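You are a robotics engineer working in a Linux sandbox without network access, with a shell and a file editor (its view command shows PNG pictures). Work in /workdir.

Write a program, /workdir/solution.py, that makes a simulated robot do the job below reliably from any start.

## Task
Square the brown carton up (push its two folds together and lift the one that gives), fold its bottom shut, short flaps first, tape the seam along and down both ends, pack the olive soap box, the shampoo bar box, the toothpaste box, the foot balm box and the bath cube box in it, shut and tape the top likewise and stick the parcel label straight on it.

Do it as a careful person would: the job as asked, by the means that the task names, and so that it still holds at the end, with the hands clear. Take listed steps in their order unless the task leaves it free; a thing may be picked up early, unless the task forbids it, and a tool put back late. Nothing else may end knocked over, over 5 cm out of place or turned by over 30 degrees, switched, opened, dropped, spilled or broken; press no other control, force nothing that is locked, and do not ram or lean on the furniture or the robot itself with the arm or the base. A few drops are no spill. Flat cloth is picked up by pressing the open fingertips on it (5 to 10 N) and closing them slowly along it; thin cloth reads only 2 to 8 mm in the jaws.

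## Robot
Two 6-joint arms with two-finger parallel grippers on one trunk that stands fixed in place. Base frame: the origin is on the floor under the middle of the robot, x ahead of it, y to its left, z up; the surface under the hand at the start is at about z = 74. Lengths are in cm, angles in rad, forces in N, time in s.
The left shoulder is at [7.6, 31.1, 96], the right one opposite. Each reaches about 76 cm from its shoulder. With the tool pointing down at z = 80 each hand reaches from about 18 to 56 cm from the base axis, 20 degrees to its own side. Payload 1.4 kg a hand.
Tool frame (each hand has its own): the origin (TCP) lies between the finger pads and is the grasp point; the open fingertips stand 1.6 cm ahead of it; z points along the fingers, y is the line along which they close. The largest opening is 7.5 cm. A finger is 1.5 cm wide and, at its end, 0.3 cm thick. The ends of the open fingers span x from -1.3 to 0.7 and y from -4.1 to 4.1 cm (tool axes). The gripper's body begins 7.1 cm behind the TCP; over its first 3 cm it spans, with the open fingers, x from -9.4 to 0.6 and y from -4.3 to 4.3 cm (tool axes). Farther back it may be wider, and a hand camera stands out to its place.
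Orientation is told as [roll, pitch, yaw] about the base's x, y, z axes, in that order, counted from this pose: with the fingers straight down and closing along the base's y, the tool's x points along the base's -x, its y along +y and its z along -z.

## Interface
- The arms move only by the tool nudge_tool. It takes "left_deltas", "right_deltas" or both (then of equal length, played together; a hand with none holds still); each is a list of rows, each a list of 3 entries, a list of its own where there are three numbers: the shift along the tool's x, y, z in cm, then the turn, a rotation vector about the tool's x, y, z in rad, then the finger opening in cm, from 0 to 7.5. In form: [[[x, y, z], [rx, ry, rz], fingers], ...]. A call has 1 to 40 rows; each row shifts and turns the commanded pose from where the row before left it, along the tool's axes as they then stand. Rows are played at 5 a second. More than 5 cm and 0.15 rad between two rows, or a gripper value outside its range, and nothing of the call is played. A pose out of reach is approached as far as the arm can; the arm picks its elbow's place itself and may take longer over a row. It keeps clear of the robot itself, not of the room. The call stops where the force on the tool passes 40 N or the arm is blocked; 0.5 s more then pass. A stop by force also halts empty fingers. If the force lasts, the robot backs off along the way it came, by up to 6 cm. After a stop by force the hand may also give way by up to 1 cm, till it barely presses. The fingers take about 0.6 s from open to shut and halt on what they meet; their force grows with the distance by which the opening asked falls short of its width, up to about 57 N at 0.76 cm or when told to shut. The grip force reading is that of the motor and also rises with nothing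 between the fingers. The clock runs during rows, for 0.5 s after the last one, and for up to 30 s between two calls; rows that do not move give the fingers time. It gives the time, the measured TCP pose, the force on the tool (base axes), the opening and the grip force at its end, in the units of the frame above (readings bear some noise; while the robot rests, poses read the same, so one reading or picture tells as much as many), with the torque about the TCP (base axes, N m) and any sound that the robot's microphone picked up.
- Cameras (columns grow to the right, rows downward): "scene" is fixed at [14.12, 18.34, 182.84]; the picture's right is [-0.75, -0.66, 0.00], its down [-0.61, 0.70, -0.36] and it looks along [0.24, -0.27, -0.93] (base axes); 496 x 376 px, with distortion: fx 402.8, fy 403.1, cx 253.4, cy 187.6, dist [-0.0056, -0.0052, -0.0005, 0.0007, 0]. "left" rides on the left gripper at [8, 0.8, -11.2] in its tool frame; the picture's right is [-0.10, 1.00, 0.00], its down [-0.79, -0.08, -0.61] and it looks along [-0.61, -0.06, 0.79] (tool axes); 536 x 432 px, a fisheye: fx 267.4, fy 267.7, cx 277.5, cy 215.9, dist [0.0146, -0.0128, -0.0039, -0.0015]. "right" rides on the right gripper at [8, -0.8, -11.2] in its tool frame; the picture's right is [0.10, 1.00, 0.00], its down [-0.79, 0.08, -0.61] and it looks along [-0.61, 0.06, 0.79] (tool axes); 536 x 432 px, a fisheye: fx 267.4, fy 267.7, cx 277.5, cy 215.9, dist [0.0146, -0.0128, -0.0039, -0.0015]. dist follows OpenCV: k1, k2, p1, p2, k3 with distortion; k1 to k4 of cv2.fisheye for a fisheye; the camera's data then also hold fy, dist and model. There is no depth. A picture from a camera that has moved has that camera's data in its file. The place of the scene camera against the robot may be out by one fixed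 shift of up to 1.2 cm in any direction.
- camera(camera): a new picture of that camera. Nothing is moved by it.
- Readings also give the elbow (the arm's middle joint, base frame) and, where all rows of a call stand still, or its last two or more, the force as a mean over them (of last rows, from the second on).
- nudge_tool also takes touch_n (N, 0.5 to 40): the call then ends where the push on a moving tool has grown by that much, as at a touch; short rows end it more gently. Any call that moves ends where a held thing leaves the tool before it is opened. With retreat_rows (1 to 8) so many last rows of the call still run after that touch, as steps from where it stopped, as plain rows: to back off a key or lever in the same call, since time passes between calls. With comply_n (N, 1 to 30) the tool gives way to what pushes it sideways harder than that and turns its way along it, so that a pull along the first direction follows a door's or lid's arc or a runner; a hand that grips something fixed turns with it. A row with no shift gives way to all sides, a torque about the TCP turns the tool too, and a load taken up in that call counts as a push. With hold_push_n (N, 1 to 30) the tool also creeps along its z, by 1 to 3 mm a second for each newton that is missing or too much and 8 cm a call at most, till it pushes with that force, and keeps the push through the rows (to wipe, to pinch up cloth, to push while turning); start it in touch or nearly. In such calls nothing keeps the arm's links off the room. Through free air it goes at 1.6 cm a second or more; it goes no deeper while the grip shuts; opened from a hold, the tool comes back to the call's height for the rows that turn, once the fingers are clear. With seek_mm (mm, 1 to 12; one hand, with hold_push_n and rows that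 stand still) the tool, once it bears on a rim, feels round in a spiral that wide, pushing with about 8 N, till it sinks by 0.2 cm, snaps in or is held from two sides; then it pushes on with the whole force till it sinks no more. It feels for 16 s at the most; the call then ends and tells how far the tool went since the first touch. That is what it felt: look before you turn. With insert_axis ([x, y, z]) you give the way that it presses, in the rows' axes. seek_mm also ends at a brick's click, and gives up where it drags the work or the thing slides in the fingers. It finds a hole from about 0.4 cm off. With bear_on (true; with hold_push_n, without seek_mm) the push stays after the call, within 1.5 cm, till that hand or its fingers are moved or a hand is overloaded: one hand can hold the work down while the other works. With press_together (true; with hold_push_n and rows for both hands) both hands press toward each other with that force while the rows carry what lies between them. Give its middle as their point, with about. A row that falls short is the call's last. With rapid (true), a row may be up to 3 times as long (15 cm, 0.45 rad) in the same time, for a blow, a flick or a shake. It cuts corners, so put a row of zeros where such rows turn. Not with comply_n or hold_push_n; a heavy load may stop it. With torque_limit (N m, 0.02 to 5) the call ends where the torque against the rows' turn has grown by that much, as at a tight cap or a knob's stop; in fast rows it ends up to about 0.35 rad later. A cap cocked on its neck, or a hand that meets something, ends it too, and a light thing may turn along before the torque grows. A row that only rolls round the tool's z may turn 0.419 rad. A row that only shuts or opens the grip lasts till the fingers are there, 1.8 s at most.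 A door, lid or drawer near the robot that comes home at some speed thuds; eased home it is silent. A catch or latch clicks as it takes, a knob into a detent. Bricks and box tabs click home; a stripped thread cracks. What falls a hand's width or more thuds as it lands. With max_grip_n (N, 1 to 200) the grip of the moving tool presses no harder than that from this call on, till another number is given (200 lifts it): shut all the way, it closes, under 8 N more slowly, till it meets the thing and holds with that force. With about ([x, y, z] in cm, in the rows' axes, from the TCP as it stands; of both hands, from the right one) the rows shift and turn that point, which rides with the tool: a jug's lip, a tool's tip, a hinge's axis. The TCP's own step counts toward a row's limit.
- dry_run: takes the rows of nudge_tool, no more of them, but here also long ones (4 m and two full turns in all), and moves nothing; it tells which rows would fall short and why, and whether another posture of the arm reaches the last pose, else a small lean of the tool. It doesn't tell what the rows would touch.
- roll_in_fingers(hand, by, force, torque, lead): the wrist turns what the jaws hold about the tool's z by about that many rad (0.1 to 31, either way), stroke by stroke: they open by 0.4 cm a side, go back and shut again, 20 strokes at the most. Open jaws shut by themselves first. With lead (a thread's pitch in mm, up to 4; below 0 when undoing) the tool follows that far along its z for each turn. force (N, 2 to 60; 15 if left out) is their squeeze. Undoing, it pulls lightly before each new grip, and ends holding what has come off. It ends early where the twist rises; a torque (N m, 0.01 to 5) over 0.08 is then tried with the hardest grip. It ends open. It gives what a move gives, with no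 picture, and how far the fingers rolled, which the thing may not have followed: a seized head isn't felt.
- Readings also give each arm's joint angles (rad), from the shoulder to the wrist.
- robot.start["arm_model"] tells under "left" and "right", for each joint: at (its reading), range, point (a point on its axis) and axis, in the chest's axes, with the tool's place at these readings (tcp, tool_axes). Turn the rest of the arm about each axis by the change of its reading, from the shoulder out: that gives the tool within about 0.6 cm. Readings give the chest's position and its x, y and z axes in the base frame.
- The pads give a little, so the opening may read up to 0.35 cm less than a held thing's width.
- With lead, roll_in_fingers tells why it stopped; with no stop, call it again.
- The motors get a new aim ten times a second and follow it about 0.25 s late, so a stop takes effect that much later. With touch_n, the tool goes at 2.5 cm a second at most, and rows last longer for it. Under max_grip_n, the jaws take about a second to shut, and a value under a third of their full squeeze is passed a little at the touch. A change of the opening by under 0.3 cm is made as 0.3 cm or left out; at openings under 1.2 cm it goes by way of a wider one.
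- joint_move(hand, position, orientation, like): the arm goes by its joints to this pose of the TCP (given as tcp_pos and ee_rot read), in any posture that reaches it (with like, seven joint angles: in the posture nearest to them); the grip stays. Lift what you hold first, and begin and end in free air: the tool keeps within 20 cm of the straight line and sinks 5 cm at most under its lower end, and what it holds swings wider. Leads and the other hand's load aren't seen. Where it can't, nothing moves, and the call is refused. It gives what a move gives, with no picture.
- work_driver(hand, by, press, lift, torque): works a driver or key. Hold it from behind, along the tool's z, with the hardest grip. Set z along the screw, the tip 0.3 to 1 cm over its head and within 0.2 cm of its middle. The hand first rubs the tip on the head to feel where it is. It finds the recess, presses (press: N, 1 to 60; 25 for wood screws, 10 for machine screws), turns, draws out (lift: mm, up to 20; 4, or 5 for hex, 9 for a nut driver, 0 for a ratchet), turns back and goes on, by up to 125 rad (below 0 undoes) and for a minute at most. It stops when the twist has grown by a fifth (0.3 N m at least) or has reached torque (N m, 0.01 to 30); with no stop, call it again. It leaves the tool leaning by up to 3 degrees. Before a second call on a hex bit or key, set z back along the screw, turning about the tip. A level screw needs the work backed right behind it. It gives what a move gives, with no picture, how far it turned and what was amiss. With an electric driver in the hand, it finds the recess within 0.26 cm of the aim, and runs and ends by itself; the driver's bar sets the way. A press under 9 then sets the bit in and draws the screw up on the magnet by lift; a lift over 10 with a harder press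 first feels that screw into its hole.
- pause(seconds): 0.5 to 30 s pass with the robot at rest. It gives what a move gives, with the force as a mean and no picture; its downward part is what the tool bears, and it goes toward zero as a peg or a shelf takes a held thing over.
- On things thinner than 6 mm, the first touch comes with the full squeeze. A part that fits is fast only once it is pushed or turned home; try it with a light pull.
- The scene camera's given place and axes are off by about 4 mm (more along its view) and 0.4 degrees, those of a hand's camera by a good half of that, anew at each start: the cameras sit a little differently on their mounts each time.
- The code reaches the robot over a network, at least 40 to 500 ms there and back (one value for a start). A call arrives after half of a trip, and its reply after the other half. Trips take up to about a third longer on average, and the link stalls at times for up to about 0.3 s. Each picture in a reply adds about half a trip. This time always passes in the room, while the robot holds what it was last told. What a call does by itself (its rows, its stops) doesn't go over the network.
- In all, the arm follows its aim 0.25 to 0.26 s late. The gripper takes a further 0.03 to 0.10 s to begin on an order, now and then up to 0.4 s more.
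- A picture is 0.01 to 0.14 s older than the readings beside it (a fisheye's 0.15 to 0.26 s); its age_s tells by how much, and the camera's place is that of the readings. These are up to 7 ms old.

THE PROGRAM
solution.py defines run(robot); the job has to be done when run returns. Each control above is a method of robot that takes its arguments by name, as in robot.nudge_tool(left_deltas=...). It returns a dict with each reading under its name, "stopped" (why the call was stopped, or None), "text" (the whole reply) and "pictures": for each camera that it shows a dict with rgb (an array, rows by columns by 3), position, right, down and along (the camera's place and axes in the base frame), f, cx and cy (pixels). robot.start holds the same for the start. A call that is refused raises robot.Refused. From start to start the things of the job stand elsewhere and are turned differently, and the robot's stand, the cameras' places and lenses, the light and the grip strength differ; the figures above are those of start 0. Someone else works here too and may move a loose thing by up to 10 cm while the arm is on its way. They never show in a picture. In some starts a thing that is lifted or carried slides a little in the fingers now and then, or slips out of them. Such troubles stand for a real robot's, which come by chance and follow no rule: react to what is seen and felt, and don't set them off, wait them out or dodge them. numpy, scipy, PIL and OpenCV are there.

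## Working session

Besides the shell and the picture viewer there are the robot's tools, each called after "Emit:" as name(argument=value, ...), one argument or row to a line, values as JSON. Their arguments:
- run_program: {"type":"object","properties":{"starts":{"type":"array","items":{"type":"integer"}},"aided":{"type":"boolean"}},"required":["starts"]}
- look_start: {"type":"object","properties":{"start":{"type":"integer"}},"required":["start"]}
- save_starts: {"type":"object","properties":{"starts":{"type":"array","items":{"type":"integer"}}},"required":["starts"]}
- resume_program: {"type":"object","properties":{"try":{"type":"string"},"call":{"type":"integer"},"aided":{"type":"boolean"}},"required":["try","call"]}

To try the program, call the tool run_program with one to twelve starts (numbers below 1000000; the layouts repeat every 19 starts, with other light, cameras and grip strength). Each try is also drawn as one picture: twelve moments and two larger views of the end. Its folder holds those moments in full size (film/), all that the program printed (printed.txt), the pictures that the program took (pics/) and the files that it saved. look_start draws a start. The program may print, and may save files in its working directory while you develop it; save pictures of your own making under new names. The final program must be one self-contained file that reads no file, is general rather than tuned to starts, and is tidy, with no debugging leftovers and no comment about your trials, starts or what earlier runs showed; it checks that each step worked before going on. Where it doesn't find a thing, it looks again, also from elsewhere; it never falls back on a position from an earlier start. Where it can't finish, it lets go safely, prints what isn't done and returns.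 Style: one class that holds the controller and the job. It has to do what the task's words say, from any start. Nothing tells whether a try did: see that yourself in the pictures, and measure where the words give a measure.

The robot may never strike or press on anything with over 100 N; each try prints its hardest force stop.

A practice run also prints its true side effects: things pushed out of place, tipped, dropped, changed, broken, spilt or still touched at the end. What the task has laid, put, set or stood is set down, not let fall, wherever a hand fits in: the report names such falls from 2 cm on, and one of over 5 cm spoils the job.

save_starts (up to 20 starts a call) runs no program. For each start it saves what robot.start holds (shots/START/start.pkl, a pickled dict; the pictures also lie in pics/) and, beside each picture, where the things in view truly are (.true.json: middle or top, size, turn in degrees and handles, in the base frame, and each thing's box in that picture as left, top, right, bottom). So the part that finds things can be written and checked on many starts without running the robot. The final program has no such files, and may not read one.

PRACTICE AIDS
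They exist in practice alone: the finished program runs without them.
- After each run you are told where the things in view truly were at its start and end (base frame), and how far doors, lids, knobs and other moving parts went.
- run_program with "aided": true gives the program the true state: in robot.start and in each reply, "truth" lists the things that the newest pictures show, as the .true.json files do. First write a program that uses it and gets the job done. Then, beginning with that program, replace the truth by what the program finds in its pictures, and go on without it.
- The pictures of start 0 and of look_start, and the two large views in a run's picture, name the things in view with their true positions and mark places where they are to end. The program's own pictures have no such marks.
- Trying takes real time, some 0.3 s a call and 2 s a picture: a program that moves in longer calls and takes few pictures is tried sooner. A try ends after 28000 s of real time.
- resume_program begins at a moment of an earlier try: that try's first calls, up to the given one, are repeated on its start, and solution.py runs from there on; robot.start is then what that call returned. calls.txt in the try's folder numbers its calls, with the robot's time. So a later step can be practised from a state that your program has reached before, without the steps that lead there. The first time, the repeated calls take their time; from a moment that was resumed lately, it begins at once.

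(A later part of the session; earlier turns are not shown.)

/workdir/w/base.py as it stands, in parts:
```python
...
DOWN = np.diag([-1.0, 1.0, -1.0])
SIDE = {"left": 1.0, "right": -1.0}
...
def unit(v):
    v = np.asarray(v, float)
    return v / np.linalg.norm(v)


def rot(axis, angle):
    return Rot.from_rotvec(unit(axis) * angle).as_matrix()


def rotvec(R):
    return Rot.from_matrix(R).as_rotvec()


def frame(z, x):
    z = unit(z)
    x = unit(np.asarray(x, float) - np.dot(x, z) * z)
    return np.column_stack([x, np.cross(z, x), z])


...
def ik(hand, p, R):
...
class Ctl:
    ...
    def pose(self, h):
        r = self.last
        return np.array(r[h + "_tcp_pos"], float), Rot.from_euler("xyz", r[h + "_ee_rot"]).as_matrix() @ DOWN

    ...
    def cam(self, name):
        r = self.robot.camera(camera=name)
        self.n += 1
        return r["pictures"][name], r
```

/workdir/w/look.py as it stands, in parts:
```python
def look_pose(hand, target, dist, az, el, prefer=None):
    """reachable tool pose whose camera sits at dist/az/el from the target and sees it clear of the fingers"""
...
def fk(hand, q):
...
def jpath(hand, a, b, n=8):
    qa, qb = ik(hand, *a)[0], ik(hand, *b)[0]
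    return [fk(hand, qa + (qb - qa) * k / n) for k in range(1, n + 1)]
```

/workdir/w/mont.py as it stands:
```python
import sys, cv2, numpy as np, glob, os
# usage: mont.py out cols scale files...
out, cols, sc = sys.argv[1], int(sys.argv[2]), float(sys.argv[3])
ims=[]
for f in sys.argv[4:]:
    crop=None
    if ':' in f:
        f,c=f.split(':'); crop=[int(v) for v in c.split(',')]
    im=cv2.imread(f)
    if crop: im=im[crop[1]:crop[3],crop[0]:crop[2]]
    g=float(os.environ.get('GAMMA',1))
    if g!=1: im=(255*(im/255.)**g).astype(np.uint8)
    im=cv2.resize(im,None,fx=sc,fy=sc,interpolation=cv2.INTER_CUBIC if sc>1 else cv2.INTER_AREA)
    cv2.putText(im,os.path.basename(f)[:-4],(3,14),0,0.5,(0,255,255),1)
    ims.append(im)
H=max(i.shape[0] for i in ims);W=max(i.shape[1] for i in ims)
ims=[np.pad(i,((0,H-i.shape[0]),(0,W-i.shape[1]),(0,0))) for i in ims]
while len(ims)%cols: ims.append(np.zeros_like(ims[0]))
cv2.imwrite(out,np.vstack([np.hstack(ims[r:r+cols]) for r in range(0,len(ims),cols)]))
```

View /workdir/w/m.png

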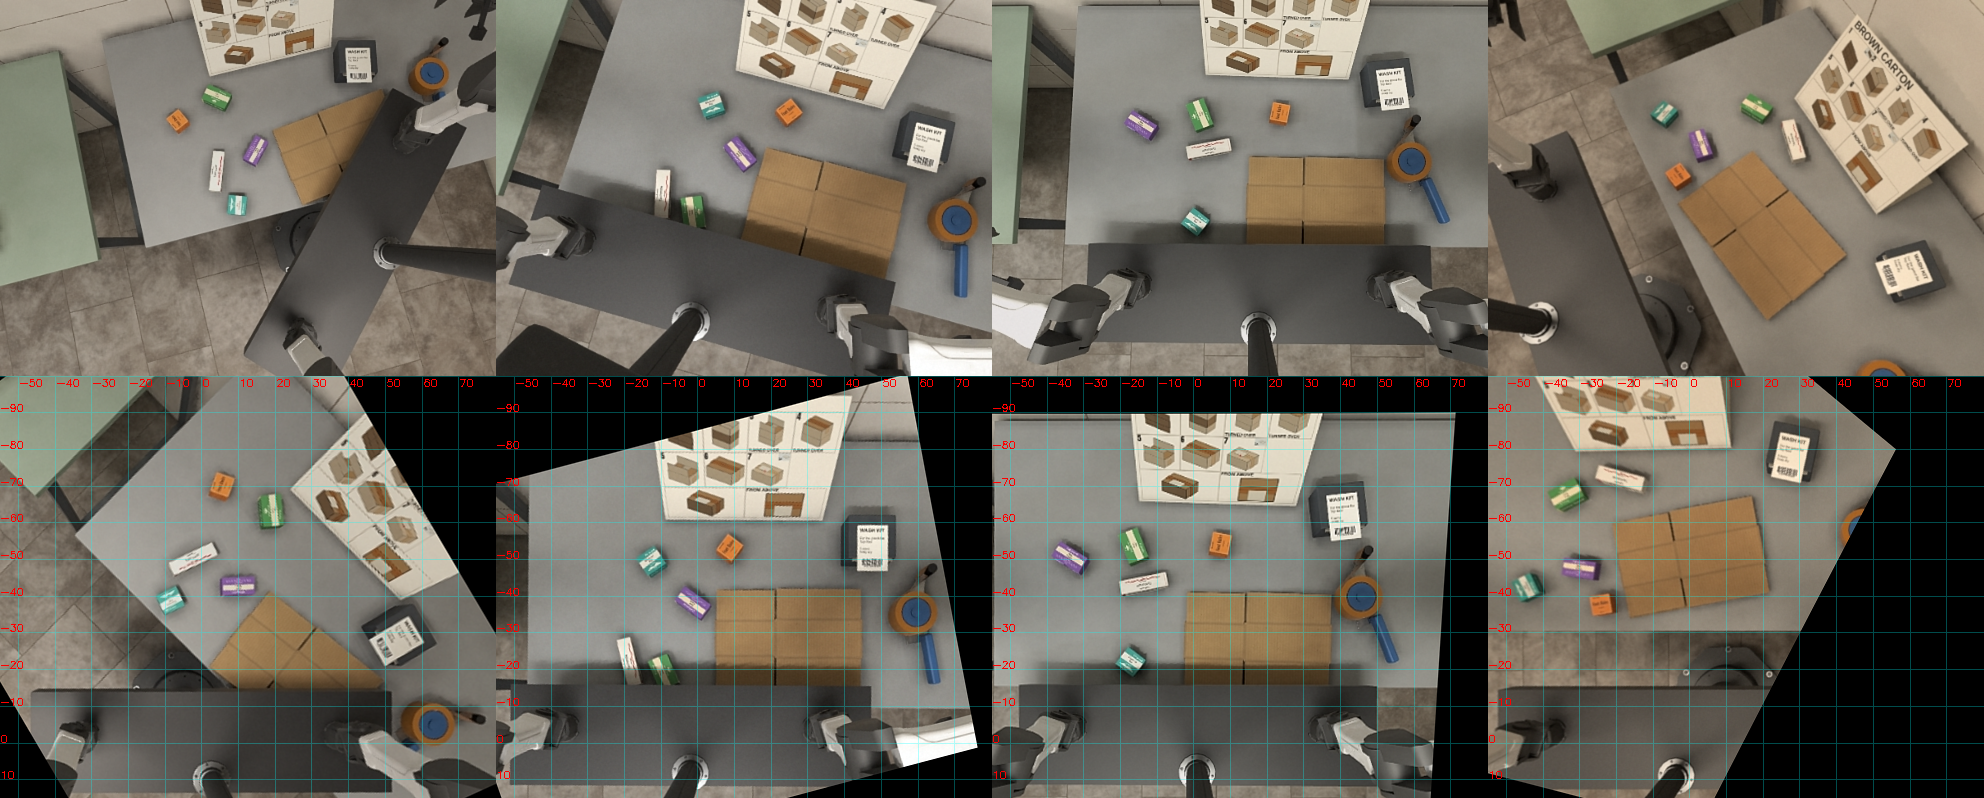

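```bash
cd /workdir
cat > w/dev.py <<'EOF'

UP = np.array([0, 0, 1.0])
TIP = np.array([-0.25, 0, 1.6])


def tip(p, R, g=None):
    return (np.asarray(p, float) - R @ TIP, R, g)


def lean(direction, angle, xhint=(-1, 0, 0)):
    """tool pointing down, tipped by angle (deg) so that it points toward direction"""
    z = -UP * np.cos(np.radians(angle)) + unit(direction) * np.sin(np.radians(angle))
    return frame(z, xhint)


class Dev(Ctl):
    def to(self, rest=0, **targets):
        paths = {}
        for h, P in targets.items():
            g = P[2] if len(P) > 2 else None
            paths[h] = [w + (g,) for w in jpath(h, self.cmd[h], P[:2], 8)]
        return self.go(**paths, rest=rest)

    def go(self, left=None, right=None, **k):
        for h, path in (("left", left), ("right", right)):
            if path is not None:
                for w in ([path] if isinstance(path, tuple) else path):
                    if w[0] is not None:
                        q, m = ik(h, w[0], w[1] if w[1] is not None else self.cmd[h][1])
                        if m < 0.02:
                            print("UNREACHABLE", h, np.round(w[0], 1), np.round(q, 2), round(m, 2))
                            raise SystemExit
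        return super().go(left=left, right=right, **k)

    def say(self, h):
        p, R = self.pose(h)
        r = self.last
        f = lambda v: "(" + " ".join(f"{x:.1f}" for x in v) + ")"
        print(f"[{self.n}] {h[0]} p={f(p)} e={f(p-self.cmd[h][0])} re={f(np.degrees(rotvec(R@self.cmd[h][1].T)))} F={f(r.get(h+'_mean force', r[h+'_ft_force']))} g={r[h+'_finger_gap']} {r['stopped'] or ''}")

    def truth(self, cam="scene", label=""):
        r = self.cam(cam)[1] if cam else self.last
        T = {t["name"].replace("brown carton ", ""): t for t in r["truth"]}
        self.T = getattr(self, "T", {})
        self.T.update(T)
        s = " ".join("".join(w[0] for w in k.split()) + f"={t['now']:.0f}" for k, t in sorted(T.items()) if "now" in t)
        c = T.get("brown carton")
        print(f"   T{self.n}", label, s, (c["centre"], c["yaw"], c["tilt"]) if c else "", ("in", T["inside"]["top"], T["inside"]["yaw"]) if "inside" in T else "")
        return T
EOF
cat > w/e5.py <<'EOF'

def run(robot):
    c = Dev(robot)
    t = [t for t in robot.start["truth"] if t["name"] == "brown carton"][0]
    a = np.radians(t["yaw"])
    u = np.array([np.cos(a), np.sin(a), 0]); v = np.cross(UP, u)
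    o = np.array(t["centre"][:2] + [74.0])
    P = lambda x, y, z: o + x * u + y * v + z * UP
    RL, RR = lean(u, 48, -v), lean(-u, 42, -v)
    c.to(left=tip(P(-13.5, 0, 12), RL, 0.0), right=tip(P(29.5, 0, 12), RR, 0.0))
    c.go(left=tip(P(-13.5, 0, -0.2), RL), right=tip(P(29.5, 0, -0.2), RR), step=2)
    c.truth()
    c.go(left=tip(P(-9.5, 0, -0.2), RL), right=tip(P(25.5, 0, -0.2), RR), step=1)
    c.truth()
    for th, r in ((10, 14), (20, 13.5), (35, 12.5), (50, 12), (70, 12), (90, 12), (100, 12)):
        th = np.radians(th)
        c.go(right=tip(P(11.5 + r * np.cos(th), 0, r * np.sin(th)), RR), step=1)
        c.truth()
    c.go(right=tip(P(17, 0, 12), RR), step=1); c.truth(label="released")
    c.go(right=tip(P(24, 0, 12), RR), step=1); c.truth(label="released")
    robot.pause(seconds=10); c.truth(label="10s")
    for x in (6, 2):
        c.go(right=tip(P(x, 0, 11), RR), step=1); c.say("left"); c.truth(label="over")
        c.go(right=tip(P(22, 0, 12), RR), step=1); c.truth(label="released")
    c.truth(None, "no pic")
EOF
cat w/base.py w/look.py w/dev.py w/e5.py > solution.py
```

```text
(no output)
```

Emit:
run_program(
  starts=[17],
  aided=true,
)

```text
start 17: the program ran to its end; ended at 52 s after 33 calls; force stops 0; side effects: none; picture: runs/006_start17/film.png
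truly, at the start (base frame, cm): brown carton middle [44.0, -7.0, 74.2], turned -90.0 degrees; olive soap box middle [37.2, 25.6, 75.5], turned -82.0 degrees; brown carton inside top [39.5, -7.0, 82.3], turned -90.0 degrees; shampoo bar box middle [47.0, 14.9, 75.5], turned 52.0 degrees; toothpaste box middle [51.0, 26.6, 75.5], turned 82.0 degrees; foot balm box middle [61.7, 2.4, 75.8], turned -160.0 degrees; bath cube box middle [64.6, 19.1, 75.6], turned -110.0 degrees; parcel label middle [66.0, -35.0, 81.5], turned -90.0 degrees; brown carton front bottom flap middle [34.9, -7.0, 74.2], turned to 0.0 degrees (shut 90.0, open 0.0); brown carton left bottom flap middle [35.3, -3.5, 74.8], turned to 0.0 degrees (shut 90.0, open 0.0); brown carton back bottom flap middle [34.9, -23.0, 75.1], turned to 0.0 degrees (shut 90.0, open 0.0); brown carton left wall middle [44.0, -3.5, 74.8], turned to 2.0 degrees (shut 90.0, open 0.0); brown carton back wall middle [44.0, -23.0, 75.1], turned to 178.0 degrees (shut 90.0, open 0.0); brown carton front top flap middle [53.1, -7.0, 74.2], turned to 0.0 degrees (shut 90.0, open 0.0); brown carton left top flap middle [52.7, -3.5, 74.8], turned to 0.0 degrees (shut 90.0, open 0.0); brown carton back top flap middle [53.1, -23.0, 75.1], turned to 0.0 degrees (shut 90.0, open 0.0)
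truly, at the end (base frame, cm): brown carton middle [42.6, -8.7, 74.2], turned -92.0 degrees; olive soap box middle [37.2, 25.6, 75.5], turned -82.0 degrees; brown carton inside top [38.1, -8.6, 82.3], turned -92.0 degrees; shampoo bar box middle [47.0, 14.9, 75.5], turned 54.0 degrees; toothpaste box middle [51.0, 26.6, 75.5], turned 82.0 degrees; foot balm box middle [61.7, 2.4, 75.8], turned -160.0 degrees; bath cube box middle [64.6, 19.1, 75.6], turned -110.0 degrees; parcel label middle [66.0, -35.0, 81.5], turned -90.0 degrees; brown carton left wall middle [42.9, 1.2, 82.2], turned to 77.0 degrees (shut 90.0, open 0.0); brown carton right wall middle [42.2, -22.2, 82.1], turned to 77.0 degrees (shut 90.0, open 0.0); brown carton left top flap middle [51.6, 0.8, 82.2], turned to 1.3 degrees (shut 90.0, open 0.0); brown carton right top flap middle [50.9, -22.3, 82.1], turned to 1.0 degrees (shut 90.0, open 0.0); brown carton left bottom flap middle [34.2, 1.5, 82.2], turned to 0.0 degrees (shut 90.0, open 0.0); brown carton right bottom flap middle [33.4, -21.9, 82.1], turned to -0.0 degrees (shut 90.0, open 0.0); brown carton front top flap middle [51.7, -9.0, 74.2], turned to 0.0 degrees (shut 90.0, open 0.0); brown carton front bottom flap middle [33.5, -8.4, 74.2], turned to 1.0 degrees (shut 90.0, open 0.0)
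truly, parts that move: brown carton front bottom flap turns from 90 (shut) to 0 (open) degrees: 0 at the start, 0 to 1 on the way, 1 at the end; brown carton left bottom flap turns from 90 (shut) to 0 (open) degrees: 0 at the start, 0 to 0 on the way, 0 at the end; brown carton back bottom flap turns from 90 (shut) to 0 (open) degrees: 0 at the start, 0 to 0 on the way, 0 at the end; brown carton left wall turns from 90 (shut) to 0 (open) degrees: 2 at the start, 2 to 135 on the way, 77 at the end; brown carton back wall turns from 90 (shut) to 0 (open) degrees: 178 at the start, 45 to 178 on the way, 103 at the end; brown carton front top flap turns from 90 (shut) to 0 (open) degrees: 0 at the start, 0 to 0 on the way, 0 at the end; brown carton left top flap turns from 90 (shut) to 0 (open) degrees: 0 at the start, 0 to 2 on the way, 1.3 at the end; brown carton back top flap turns from 90 (shut) to 0 (open) degrees: 0 at the start, -0.2 to 0 on the way, -0.2 at the end
1.4 -14.1 2.3) g=0.0 
   T13  bbf=0 btf=0 bw=151 fbf=0 lbf=0 ltf=0 lw=29 ([44.4, -7.1, 74.2], -88.0, 0) ('in', [39.9, -7.3, 82.3], -88.0)
[14] r p=(46.1 -29.5 87.6) e=(2.4 -5.9 1.2) re=(-10.1 -7.9 -2.3) F=(0.3 -17.2 14.1) g=0.0 
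   T15  bbf=0 btf=0 bw=133 fbf=0 ftf=0 lbf=0 ltf=0 lw=47 ([44.4, -6.8, 74.2], -87.0, 0) ('in', [39.9, -7.1, 82.3], -87.0)
[16] r p=(44.1 -19.4 88.1) e=(0.4 0.1 0.9) re=(1.5 -1.2 -0.8) F=(-3.4 -0.2 0.8) g=0.0 
   T17  bw=90 fbf=0 ftf=0 lbf=0 ltf=0 lw=90 rbf=-0 rtf=-0 ([43.2, -7.9, 76.3], -89.0, 9) ('in', [38.6, -6.7, 84.3], -89.0)
[18] r p=(44.1 -18.9 86.8) e=(0.4 -1.4 -0.2) re=(-2.0 -0.6 -0.8) F=(2.7 -6.2 2.6) g=0.0 
   T19  bw=120 ftf=0 lbf=0 ltf=0 lw=60 rbf=-0 rtf=-0 rw=60 ([43.1, -7.1, 79.2], -89.0, 25) ('in', [38.5, -3.9, 86.6], -89.0)
[20] r p=(43.6 -25.2 86.9) e=(-0.1 -0.2 -0.3) re=(-1.1 0.1 0.1) F=(-2.0 0.6 0.2) g=0.0 
   T21 released bbf=0 btf=0 bw=129 fbf=0 ftf=0 lbf=0 ltf=0 lw=51 ([43.4, -8.0, 76.9], -88.0, 13) ('in', [38.7, -6.3, 84.8], -88.0)
[22] r p=(43.8 -32.0 87.2) e=(0.0 0.1 -0.0) re=(-0.0 -0.4 -0.0) F=(-1.9 1.0 0.0) g=0.0 
   T23 released bbf=0 btf=0 bw=133 fbf=1 ftf=0 lbf=0 ltf=0 lw=47 ([43.4, -8.3, 74.2], -88.0, 0) ('in', [38.9, -8.4, 82.4], -88.0)
   T24 10s bbf=0 btf=0 bw=133 fbf=1 ftf=0 lbf=0 ltf=0 lw=47 ([43.4, -8.3, 74.2], -88.0, 0) ('in', [38.9, -8.5, 82.3], -88.0)
[25] r p=(44.2 -16.2 85.7) e=(0.5 -2.1 -0.5) re=(-3.3 -0.4 -1.4) F=(0.4 -6.5 1.6) g=0.0 
[25] l p=(44.0 4.9 75.0) e=(0.3 1.2 0.1) re=(1.3 0.2 1.3) F=(-1.6 4.8 1.1) g=0.0 
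   T26 over bw=61 ftf=0 lbf=0 ltf=1 lw=119 rbf=-0 rtf=1 rw=119 ([43.1, -8.5, 74.5], -91.0, 2) ('in', [38.6, -8.7, 82.7], -91.0)
[27] r p=(43.7 -29.9 87.2) e=(-0.0 0.2 0.1) re=(0.1 -0.2 0.0) F=(-1.8 0.9 -0.7) g=0.0 
   T28 released bbf=0 btf=0 bw=125 fbf=1 ftf=0 lbf=0 ltf=1 lw=55 ([42.9, -8.3, 74.2], -90.0, 0) ('in', [38.5, -8.3, 82.3], -90.0)
[29] r p=(44.0 -13.9 85.1) e=(0.2 -3.8 -1.1) re=(-6.9 0.3 -2.5) F=(0.7 -10.5 1.5) g=0.0 
[29] l p=(44.4 5.4 75.0) e=(0.6 1.7 0.1) re=(1.3 0.3 2.1) F=(-1.0 9.0 -1.0) g=0.0 
   T30 over bw=45 ftf=0 lbf=0 ltf=2 lw=135 rbf=-0 rtf=1 rw=135 ([43.0, -8.7, 75.4], -92.0, 6) ('in', [38.6, -9.4, 83.5], -92.0)
[31] r p=(43.8 -29.9 87.3) e=(0.1 0.2 0.1) re=(0.3 -0.2 -0.1) F=(-2.3 0.5 -0.4) g=0.0 
   T32 released btf=-0 bw=103 fbf=1 ftf=0 lbf=0 ltf=1 lw=77 rbf=-0 ([42.6, -8.7, 74.2], -92.0, 0) ('in', [38.1, -8.6, 82.3], -92.0)
   T32 no pic fbf=1 ftf=0 lbf=0 ltf=1 lw=77 rbf=-0 rtf=1 rw=77 ([42.6, -8.7, 74.2], -92.0, 0) ('in', [38.1, -8.6, 82.3], -92.0)
```

```bash
cd /workdir; head -15 runs/006_start17/printed.txt | cut -c1-130; python3 w/mont.py w/m.png 6 1.3 $(ls runs/006_start17/pics/*scene.png | sed -n '2p;3p;5p;6p;7p;8p;9p;10p;12p;14p;16p;17p' | sed 's/png/png:130,40,380,300/')
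```

```text
[1] l p=(43.7 7.8 87.2) e=(-0.0 0.1 0.1) re=(0.4 -0.2 0.1) F=(-4.0 0.6 0.6) g=0.0 
[1] r p=(43.7 -37.5 87.2) e=(-0.0 0.0 0.0) re=(-0.5 0.2 0.2) F=(-6.3 3.2 -0.2) g=0.0 
[2] l p=(44.1 7.6 75.5) e=(0.4 -0.1 0.7) re=(-0.1 -0.9 -0.0) F=(-1.7 1.3 4.5) g=0.0 
[2] r p=(44.1 -37.5 76.9) e=(0.3 0.1 1.9) re=(0.6 -0.5 -0.2) F=(1.8 -0.4 6.5) g=0.0 
   T3  bbf=0 btf=0 bw=178 fbf=0 lbf=0 ltf=0 lw=2 ([44.0, -7.0, 74.2], -90.0, 0) ('in', [39.5, -7.0, 82.3], -90.0)
[4] l p=(43.9 5.2 75.1) e=(0.2 1.5 0.2) re=(0.8 0.7 1.3) F=(-2.5 6.3 4.8) g=0.0 
[4] r p=(44.6 -35.8 76.4) e=(0.9 -2.2 1.5) re=(-1.7 -2.7 -1.5) F=(3.0 -9.6 6.8) g=0.0 
   T5  bbf=0 btf=0 bw=178 fbf=0 lbf=0 ltf=0 lw=2 ([44.1, -7.4, 74.2], -90.0, 0) ('in', [39.6, -7.4, 82.3], -90.0)
[6] r p=(44.3 -35.8 76.6) e=(0.5 -2.4 -1.0) re=(-3.6 -2.1 -0.4) F=(2.0 -6.9 -0.8) g=0.0 
   T7  bbf=0 btf=0 bw=178 fbf=0 lbf=0 ltf=0 lw=2 ([44.0, -7.4, 74.2], -90.0, 0) ('in', [39.5, -7.4, 82.3], -90.0)
[8] r p=(44.6 -35.5 78.6) e=(0.9 -3.3 -1.2) re=(-5.4 -3.6 -0.1) F=(2.2 -8.3 -1.0) g=0.0 
   T9  bbf=0 btf=0 bw=177 fbf=0 lbf=0 ltf=0 lw=3 ([44.1, -7.4, 74.6], -90.0, 2) ('in', [39.6, -7.1, 82.8], -90.0)
[10] r p=(45.2 -34.5 81.1) e=(1.4 -4.7 -1.3) re=(-8.3 -5.2 -0.3) F=(1.8 -12.1 0.0) g=0.0 
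   T11  bbf=0 btf=0 bw=162 fbf=0 lbf=0 ltf=0 lw=18 ([44.3, -7.3, 74.2], -89.0, 0) ('in', [39.8, -7.4, 82.3], -89.0)
[12] r p=(45.7 -33.1 83.7) e=(2.0 -5.8 -0.7) re=(-10.0 -6.8 -1.0) F=(1.4 -14.1 2.3) g=0.0 
```

View /workdir/w/m.png

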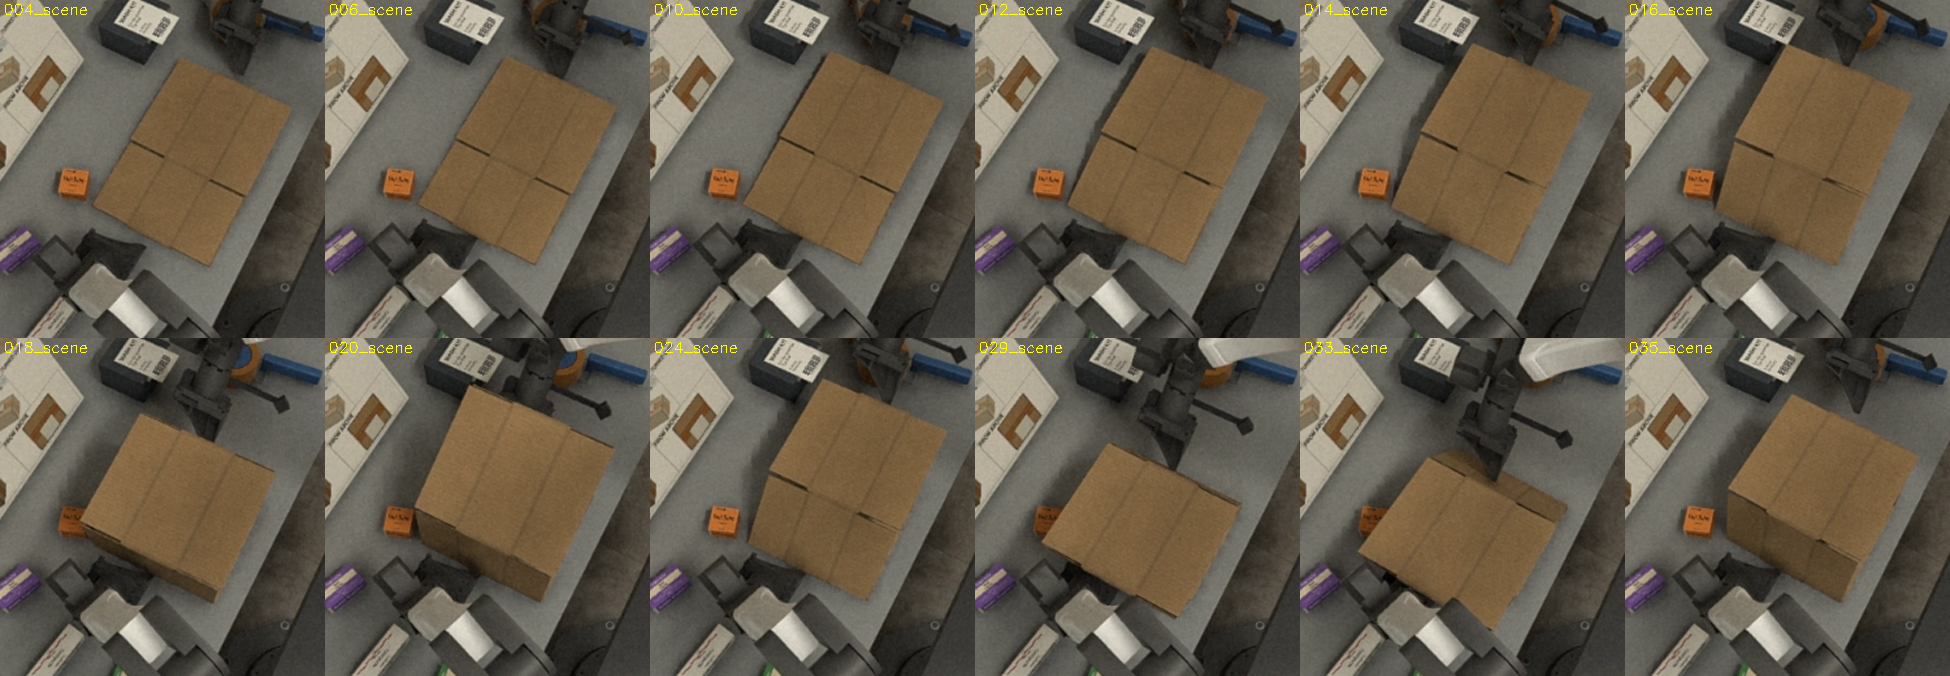

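```bash
cd /workdir
cat > w/s1.py <<'EOF'
exec(open('/workdir/w/base.py').read())
UP=np.array([0,0,1.])
def grasp(flip,beta,gx):
    b=np.radians(beta)
    z=np.array([np.sin(b),0,-np.cos(b)]); x=np.array([np.cos(b),0,np.sin(b)])*(1 if flip else -1)
    return np.array([gx,-1.66,-0.5]),frame(z,x)
def tool(roller,d,psi,G):
    p=np.radians(psi); gx=-UP*np.cos(p)-d*np.sin(p); gy=UP*np.sin(p)-d*np.cos(p)
    Rg=np.column_stack([gx,gy,np.cross(gx,gy)])
    return roller+Rg@(G[0]-[14.15,-4.8,0]),Rg@G[1]
def plan(c,d,H,G):
    W=[(-12.7,H-6,-12),(-12.7,H+1.2,-10),(0,H+1.2,20),(12.7,H+1.2,50),(12.7,H-6,62),(16,H-6,40)]
    return [tool(c+d*a+UP*z,d,psi,G) for a,z,psi in W]
if __name__=='__main__':
  for flip,beta,gx in ((0,0,-7),(0,20,-6),(0,35,-5),(0,45,-5),(1,0,-4.5),(1,20,-6),(1,35,-7),(1,-20,-4.5)):
    G=grasp(flip,beta,gx)
    print('flip',flip,'beta',beta)
    for de in range(60,260,15):
        d=np.array([np.cos(np.radians(de)),np.sin(np.radians(de)),0]); ok=[]
        for xc in range(30,62,3):
            for yc in range(-30,16,3):
                m=9
                for H in (84.7,92.6):
                    for p,R in plan(np.array([xc,yc,0.]),d,H,G):
                        q,mm=ik('right',p,R); m=min(m,mm,q[4]-0.25,2.9-q[4])
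                        if m<0.08: break
                    if m<0.08: break
                if m>=0.08: ok.append((m,xc,yc))
        if ok:
            a=np.array(ok); print('   dir',de,'n',len(ok),'x',a[:,1].min(),a[:,1].max(),'y',a[:,2].min(),a[:,2].max(),'best',np.round(max(ok),2))
EOF
python3 w/s1.py
```

```text
flip 0 beta 0
flip 0 beta 20
flip 0 beta 35
flip 0 beta 45
flip 1 beta 0
   dir 60 n 3 x 48.0 51.0 y -30.0 -27.0 best [  0.16  51.   -30.  ]
   dir 75 n 26 x 39.0 60.0 y -30.0 -18.0 best [  0.37  57.   -30.  ]
   dir 90 n 58 x 36.0 60.0 y -30.0 -6.0 best [  0.52  60.   -27.  ]
   dir 105 n 84 x 33.0 60.0 y -30.0 3.0 best [  0.57  60.   -12.  ]
   dir 120 n 92 x 30.0 60.0 y -21.0 9.0 best [ 0.66 57.    0.  ]
   dir 135 n 75 x 30.0 57.0 y -9.0 15.0 best [ 0.65 48.   12.  ]
   dir 150 n 32 x 30.0 51.0 y 3.0 15.0 best [ 0.46 30.   15.  ]
   dir 165 n 5 x 30.0 39.0 y 12.0 15.0 best [ 0.18 30.   15.  ]
flip 1 beta 20
   dir 90 n 13 x 45.0 60.0 y -30.0 -21.0 best [  0.26  60.   -30.  ]
   dir 105 n 38 x 42.0 60.0 y -30.0 -12.0 best [  0.34  54.   -27.  ]
   dir 120 n 53 x 39.0 57.0 y -30.0 0.0 best [  0.35  51.   -18.  ]
   dir 135 n 58 x 33.0 48.0 y -27.0 9.0 best [  0.33  45.   -12.  ]
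   dir 150 n 44 x 30.0 42.0 y -15.0 15.0 best [ 0.35 39.    3.  ]
   dir 165 n 15 x 30.0 33.0 y -9.0 15.0 best [ 0.35 30.    9.  ]
flip 1 beta 35
   dir 150 n 1 x 33.0 33.0 y 3.0 3.0 best [ 0.08 33.    3.  ]
flip 1 beta -20
   dir 120 n 7 x 57.0 60.0 y -6.0 9.0 best [ 0.2 60.   6. ]
   dir 135 n 16 x 48.0 60.0 y 3.0 15.0 best [ 0.34 57.   12.  ]
   dir 150 n 1 x 51.0 51.0 y 15.0 15.0 best [ 0.11 51.   15.  ]
```

```bash
cd /workdir
cat > w/gun.py <<'EOF'

ROLLER = np.array([14.15, -4.8, 0.0])
GRIP = np.array([-5.0, -1.66, -0.4])
GR = np.diag([1.0, -1.0, -1.0])


def gun_tool(roller, d, psi):
    p = np.radians(psi)
    gx = -UP * np.cos(p) - d * np.sin(p)
    gy = UP * np.sin(p) - d * np.cos(p)
    Rg = np.column_stack([gx, gy, np.cross(gx, gy)])
    return np.asarray(roller, float) + Rg @ (GRIP - ROLLER), Rg @ GR


def roller_of(p, R):
    return p + R @ GR.T @ (ROLLER - GRIP)


def settle(c, h, P, n=2):
    for k in range(n):
        p, R = c.pose(h)
        cp, cR = c.cmd[h]
        c.go(**{h: (cp + P[0] - p, P[1] @ R.T @ cR)}, rest=2)
    return c.cmd[h][0] - P[0], c.cmd[h][1] @ P[1].T


def view(c, h, t, dist, az, el):
    P = look_pose(h, t, dist, np.radians(az), np.radians(el))
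    if P is None:
        print("no pose", t, az, el)
        return
    c.to(rest=2, **{h: P})
EOF
cat > w/e6.py <<'EOF'

def run(robot):
    c = Dev(robot)
    G = np.array([31.9, -58.6, 76.9]); Rg = rot(UP, np.radians(10))
    p, R = G + Rg @ GRIP, Rg @ GR
    c.to(right=(p + 12 * UP, R, 6.0), left=([30, 25, 95], DOWN))
    c.cam("right")
    c.go(right=(p, R), step=2); settle(c, "right", (p, R), 1)
    c.go(right=(None, None, 0.0), rest=4)
    c.cam("right")
    c.go(right=(p + 12 * UP, R), step=2, rest=3)
    c.cam("right"); T = c.truth(); print(T.get("blue tape gun"))
    d = np.array([np.cos(1.75), np.sin(1.75), 0])
    A = np.array([50, -31, 75.2])
    P = gun_tool(A + 14 * UP, d, 20)
    c.to(right=P, rest=3)
    T = c.truth(); print(T.get("blue tape gun"))
    view(c, "left", A + 5 * d + 6 * UP, 33, 115, 18)
    c.cam("left")
    P = gun_tool(A + 3 * UP, d, 20)
    c.go(right=P)
    dp, dR = settle(c, "right", P)
    c.cam("left")
    def put(r, psi, pic=True):
        P = gun_tool(r, d, psi)
        c.go(right=(P[0] + dp, dR @ P[1]), step=1, rest=3)
        print("     roller", np.round(roller_of(*c.pose("right")) - A, 1), "cmd", np.round(r - A, 1), psi, [l for l in c.last["text"].split("\n") if "sound" in l or "heard" in l])
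        if pic:
            c.cam("left")
    put(A - 0.5 * UP, 20, False); put(A - 2 * UP, 20)
    for k in (3, 6, 10):
        put(A - 2 * UP + k * d, 20)
    put(A + 2 * UP + 12 * d, 20)
    put(A + 4 * UP + 12 * d, 0)
    put(A + 4 * UP + 12 * d, -20)
    put(A + 8 * UP + 14 * d, -20)
    T = c.truth(); print(T.get("blue tape gun"), list(T))
EOF
cat w/base.py w/look.py w/dev.py w/gun.py w/e6.py > solution.py
```

```text
(no output)
```

Emit:
run_program(
  starts=[18],
  aided=true,
)

```text
start 18: the program ran to its end; ended at 33 s after 17 calls; force stops 0; side effects: tape gun is still touched; picture: runs/007_start18/film.png
truly, at the start (base frame, cm): brown carton middle [29.0, -17.0, 74.2], turned -90.0 degrees; olive soap box middle [19.8, 8.0, 75.5], turned 22.0 degrees; brown carton inside top [24.5, -17.0, 82.3], turned -90.0 degrees; shampoo bar box middle [48.9, 11.4, 75.5], turned -55.0 degrees; toothpaste box middle [22.4, 17.0, 75.5], turned 14.0 degrees; foot balm box middle [52.3, -9.2, 75.8], turned -37.0 degrees; bath cube box middle [38.0, 0.4, 75.6], turned 54.0 degrees; parcel label middle [51.0, -45.0, 81.5], turned -90.0 degrees; brown carton back wall middle [29.0, -33.0, 75.1], turned to 178.0 degrees (shut 90.0, open 0.0); brown carton back top flap middle [38.1, -33.0, 75.1], turned to 0.0 degrees (shut 90.0, open 0.0); brown carton left wall middle [29.0, -13.5, 74.8], turned to 2.0 degrees (shut 90.0, open 0.0); brown carton front top flap middle [38.1, -17.0, 74.2], turned to 0.0 degrees (shut 90.0, open 0.0); brown carton left top flap middle [37.7, -13.5, 74.8], turned to 0.0 degrees (shut 90.0, open 0.0); brown carton back bottom flap middle [19.9, -33.0, 75.1], turned to 0.0 degrees (shut 90.0, open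 0.0); brown carton front bottom flap middle [19.9, -17.0, 74.2], turned to 0.0 degrees (shut 90.0, open 0.0); brown carton left bottom flap middle [20.3, -13.5, 74.8], turned to 0.0 degrees (shut 90.0, open 0.0)
truly, at the end (base frame, cm): brown carton middle [29.0, -17.0, 74.2], turned -90.0 degrees; olive soap box middle [19.8, 8.0, 75.5], turned 22.0 degrees; brown carton inside top [24.5, -17.0, 82.3], turned -90.0 degrees; shampoo bar box middle [48.9, 11.4, 75.5], turned -55.0 degrees; toothpaste box middle [22.4, 17.0, 75.5], turned 14.0 degrees; foot balm box middle [52.3, -9.2, 75.8], turned -37.0 degrees; bath cube box middle [38.0, 0.4, 75.6], turned 54.0 degrees; parcel label middle [51.0, -45.0, 81.5], turned -90.0 degrees; blue tape gun middle [49.8, -31.0, 93.3], turned -69.0 degrees; brown carton left top flap middle [37.7, -13.5, 74.8], turned to 0.0 degrees (shut 90.0, open 0.0); brown carton front top flap middle [38.1, -17.0, 74.2], turned to 0.0 degrees (shut 90.0, open 0.0); brown carton left wall middle [29.0, -13.5, 74.8], turned to 2.0 degrees (shut 90.0, open 0.0); brown carton left bottom flap middle [20.3, -13.5, 74.8], turned to 0.0 degrees (shut 90.0, open 0.0); brown carton back top flap middle [38.1, -33.0, 75.1], turned to 0.0 degrees (shut 90.0, open 0.0); brown carton front bottom flap middle [19.9, -17.0, 74.2], turned to 0.0 degrees (shut 90.0, open 0.0); label feeder middle [53.6, -45.0, 77.7], turned -90.0 degrees
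truly, parts that move: brown carton back wall turns from 90 (shut) to 0 (open) degrees: 178 at the start, 178 to 178 on the way, 178 at the end; brown carton back top flap turns from 90 (shut) to 0 (open) degrees: 0 at the start, 0 to 0 on the way, 0 at the end; brown carton left wall turns from 90 (shut) to 0 (open) degrees: 2 at the start, 2 to 2 on the way, 2 at the end; brown carton front top flap turns from 90 (shut) to 0 (open) degrees: 0 at the start, 0 to 0 on the way, 0 at the end; brown carton left top flap turns from 90 (shut) to 0 (open) degrees: 0 at the start, 0 to 0 on the way, 0 at the end; brown carton back bottom flap turns from 90 (shut) to 0 (open) degrees: 0 at the start, 0 to 0 on the way, 0 at the end; brown carton front bottom flap turns from 90 (shut) to 0 (open) degrees: 0 at the start, 0 to 0 on the way, 0 at the end; brown carton left bottom flap turns from 90 (shut) to 0 (open) degrees: 0 at the start, 0 to 0 on the way, 0 at the end
[1] l p=(29.9 25.1 95.0) e=(-0.1 0.1 -0.0) re=(0.1 -0.0 -0.3) F=(1.9 0.0 0.2) g=7.5 
[1] r p=(27.2 -61.0 88.5) e=(-0.0 0.1 0.0) re=(0.1 0.0 0.3) F=(0.1 -0.5 0.3) g=6.0 
[3] r p=(27.3 -61.2 76.8) e=(0.1 -0.1 0.2) re=(-0.1 -0.0 0.4) F=(-0.1 1.4 1.4) g=6.0 
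[4] r p=(27.2 -61.2 76.5) e=(0.0 -0.2 0.2) re=(0.0 -0.0 0.4) F=(-0.6 0.1 1.0) g=6.0 
[5] r p=(27.2 -61.0 76.3) e=(-0.0 0.0 0.0) re=(0.1 0.1 0.3) F=(-0.1 -0.7 0.4) g=2.17 
[7] r p=(26.3 -60.7 87.0) e=(-1.0 0.4 -1.5) re=(1.0 2.7 0.1) F=(0.0 0.7 -5.5) g=2.17 
   T9  bbf=0 btf=0 bw=178 ltf=0 lw=2 rbf=-0 ([29.0, -17.0, 74.2], -90.0, 0) ('in', [24.5, -17.0, 82.3], -90.0)
{'name': 'blue tape gun', 'centre': [31.0, -58.4, 87.4], 'size': [30.7, 12.5, 5.8], 'yaw': 10.0, 'tilt': 3, 'foot_top_z': [83.7, 91.1], 'handles': [[22.2, -61.8, 87.7]]}
[10] r p=(49.1 -27.4 103.8) e=(-0.7 -0.1 -4.4) re=(1.1 8.6 -0.0) F=(2.0 -0.2 -3.9) g=2.17 
   T11  btf=0 bw=178 ftf=0 ltf=0 lw=2 ([29.0, -17.0, 74.2], -90.0, 0) ('in', [24.5, -17.0, 82.3], -90.0)
{'name': 'blue tape gun', 'centre': [48.4, -31.0, 99.9], 'size': [30.7, 12.5, 5.8], 'yaw': -91.0, 'tilt': 85, 'foot_top_z': [83.2, 116.6], 'handles': [[48.1, -26.4, 108.3]]}
[12] l p=(39.2 -10.9 90.0) e=(-0.2 0.0 0.0) re=(0.0 0.3 0.2) F=(-1.3 1.9 0.6) g=7.5 
[14] r p=(48.8 -27.4 94.0) e=(-1.0 0.0 -3.2) re=(1.1 7.2 0.1) F=(-0.7 0.7 0.0) g=2.17 
[15] r p=(49.8 -27.3 96.1) e=(-0.9 0.1 -4.4) re=(1.0 9.0 0.4) F=(-1.6 -0.1 -3.6) g=2.17 
[16] r p=(49.9 -27.4 97.0) e=(-0.8 0.1 -4.6) re=(1.1 9.0 0.2) F=(0.7 -0.7 -6.0) g=2.17 
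UNREACHABLE right [ 50.7 -27.5  98.1] [ 0.04  0.29  2.65 -1.52  1.44 -0.37] 0.01
```

```bash
cd /workdir; cat >> w/look.py <<'EOF'


STIFF = np.array([80.0, 80.0, 80.0, 10.0, 10.0, 10.0]) * 100


def joints(hand, q):
    """points and axes of the six joints"""
    s = SIDE[hand]
    az = -s * q[0]
    e = np.array([np.cos(az), np.sin(az), 0.0]); n = np.array([-e[1], e[0], 0.0]); up = np.array([0, 0, 1.0])
    d = lambda a: np.sin(a) * e + np.cos(a) * up
    pitch = q[1] + q[2] + q[3]
    j1 = np.array([6.0, 30.0 * s, 96.0])
    j2 = j1 + 2 * e
    j3 = j2 + 26.4 * d(q[1])
    j4 = j3 + 24.5 * d(q[1] + q[2]) - 6 * d(q[1] + q[2] + np.pi / 2)
    w = j4 + 7.4 * d(pitch)
    z = -s * np.cos(q[4]) * n + np.sin(q[4]) * d(pitch)
    return np.array([j1, j2, j3, j4, w, w]), np.array([-s * up, n, n, n, -s * d(pitch + np.pi / 2), -s * z])


def torques(hand, q, point, force):
    P, A = joints(hand, q)
    return np.cross(A, np.asarray(point) - P) @ np.asarray(force, float)
EOF
cat > w/gun.py <<'EOF'

ROLLER = np.array([14.15, -4.8, 0.0])
COM = np.array([1.0, 0.0, -0.3])
WEIGHT = 4.5
BETA = np.radians(18)
GRIP = np.array([-5.6, -1.66, -0.3])
GR = frame([np.sin(BETA), 0, -np.cos(BETA)], [1, 0, 0])


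def gun_tool(roller, d, psi):
    p = np.radians(psi)
    gx = -UP * np.cos(p) - d * np.sin(p)
    gy = UP * np.sin(p) - d * np.cos(p)
    Rg = np.column_stack([gx, gy, np.cross(gx, gy)])
    return np.asarray(roller, float) + Rg @ (GRIP - ROLLER), Rg @ GR


def on_gun(P, x):
    return P[0] + P[1] @ GR.T @ (x - GRIP)


def loaded(P, push=(0, 0, 0), h="right"):
    """command that holds the gun at P while its roller pushes with that force"""
    q = ik(h, *P)[0]
    tau = torques(h, q, on_gun(P, COM), WEIGHT * UP) + torques(h, q, on_gun(P, ROLLER), push)
    return fk(h, q + tau / STIFF)


def felt(c, h="right"):
    """force on the roller that explains the deflection"""
    P = c.pose(h)
    q = ik(h, *P)[0]
    tau = (q - ik(h, *c.cmd[h])[0]) * STIFF + torques(h, q, on_gun(P, COM), WEIGHT * UP)
    J = np.array([torques(h, q, on_gun(P, ROLLER), f) for f in np.eye(3)]).T
    w = np.array([1 / 50, 1 / 50, 1 / 50, 1 / 8, 1 / 8, 1 / 8])
    return np.linalg.lstsq(J * w[:, None], tau * w, rcond=None)[0], tau


def view(c, h, t, dist, az, el):
    P = look_pose(h, t, dist, np.radians(az), np.radians(el))
    if P is None:
        print("no pose", t, az, el)
        return
    c.to(rest=2, **{h: P})
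EOF
cat > w/e6.py <<'EOF'

def run(robot):
    c = Dev(robot)
    G = np.array([31.9, -58.6, 76.9]); Rg = rot(UP, np.radians(16))
    p, R = G + rot(UP, np.radians(10)) @ GRIP, Rg @ GR
    c.to(right=(p + 12 * UP, R, 6.0), left=([30, 25, 95], DOWN))
    c.go(right=(p, R), step=2)
    c.go(right=(None, None, 0.0), rest=4)
    c.cam("right")
    c.go(right=loaded((p + 12 * UP, R)), step=2, rest=3)
    print(felt(c))
    c.cam("right"); T = c.truth(); print(T.get("blue tape gun"))
    d = np.array([np.cos(1.75), np.sin(1.75), 0])
    A = np.array([52, -31, 75.2])
    def put(r, psi, push=(0, 0, 0), pic=True):
        P = gun_tool(r, d, psi)
        c.go(right=loaded(P, push), step=1, rest=3, say=False)
        f, tau = felt(c)
        M = c.pose("right")
        print(c.n, "roller", np.round(on_gun(M, ROLLER) - A, 1), "want", np.round(r - A, 1), psi, "rerr", np.round(np.degrees(rotvec(M[1] @ P[1].T)), 1), "f", np.round(f, 1), np.round(tau), [l for l in c.last["text"].split("\n") if "sound" in l or "heard" in l])
        if pic:
            c.cam("left")
    c.to(right=loaded(gun_tool(A + 14 * UP, d, 20)), rest=3)
    view(c, "left", A + 5 * d + 3 * UP, 33, 125, 18)
    put(A + 8 * UP, 20)
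    T = c.truth(); print(T.get("blue tape gun"), np.round(on_gun(c.pose("right"), np.zeros(3)), 1))
    put(A + 2 * UP, 20, pic=False)
    put(A, 20, -2 * UP, False); put(A, 20, -5 * UP)
    for k in (3, 6, 10):
        put(A + k * d, 20, -5 * UP)
    put(A + 2 * UP + 12 * d, 20)
    put(A + 4 * UP + 12 * d, 0)
    put(A + 5 * UP + 12 * d, -15)
    put(A + 9 * UP + 14 * d, -15)
    T = c.truth(); print(T.get("blue tape gun"), list(T))
EOF
cat w/base.py w/look.py w/dev.py w/gun.py w/e6.py > solution.py; python3 - <<'EOF'
exec(open('/workdir/solution.py').read())
q=np.array([0.3,0.5,1.2,0.8,1.0,0.7])
for h in SIDE:
    p=fk(h,q)[0]; J=np.array([(fk(h,q+1e-5*e)[0]-p)/1e-5 for e in np.eye(6)])
    print(np.abs(J-np.array([torques(h,q,p,f) for f in np.eye(3)]).T).max())
G = np.array([31.9, -58.6, 76.9]); Rg = rot(UP, np.radians(16))
print(ik('right',G + rot(UP, np.radians(10)) @ GRIP, Rg @ GR), ik('right',*loaded((G + rot(UP, np.radians(10)) @ GRIP+12*UP, Rg @ GR))))
d = np.array([np.cos(1.75), np.sin(1.75), 0]);A = np.array([52, -31, 75.2])
for r,psi in ((A,20),(A+10*d,20),(A+5*UP+12*d,-15)): print(ik('right',*loaded(gun_tool(r,d,psi))))
EOF
```

```text
0.00022408123683703707
0.00022408123683703707
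(array([-1.23696814,  0.6649774 ,  1.95943637,  0.49945688,  1.25712079,
        1.6281744 ]), np.float64(0.421825602239164)) (array([-1.23696814,  0.38583364,  1.79399876,  0.91576081,  1.18518897,
        1.63048275]), np.float64(0.4195172452911833))
(array([ 0.10849548,  0.08379963,  2.39256859, -0.75746689,  1.61684281,
       -0.37700256]), np.float64(0.6574314084465147))
(array([ 0.42643847,  0.11315358,  2.35398184, -0.71547259,  1.92696157,
       -0.28043003]), np.float64(0.6960181619212813))
(array([-0.06595014,  0.01387709,  2.27160812, -0.53558975,  1.24887122,
        0.17862053]), np.float64(0.7783918780104568))
```

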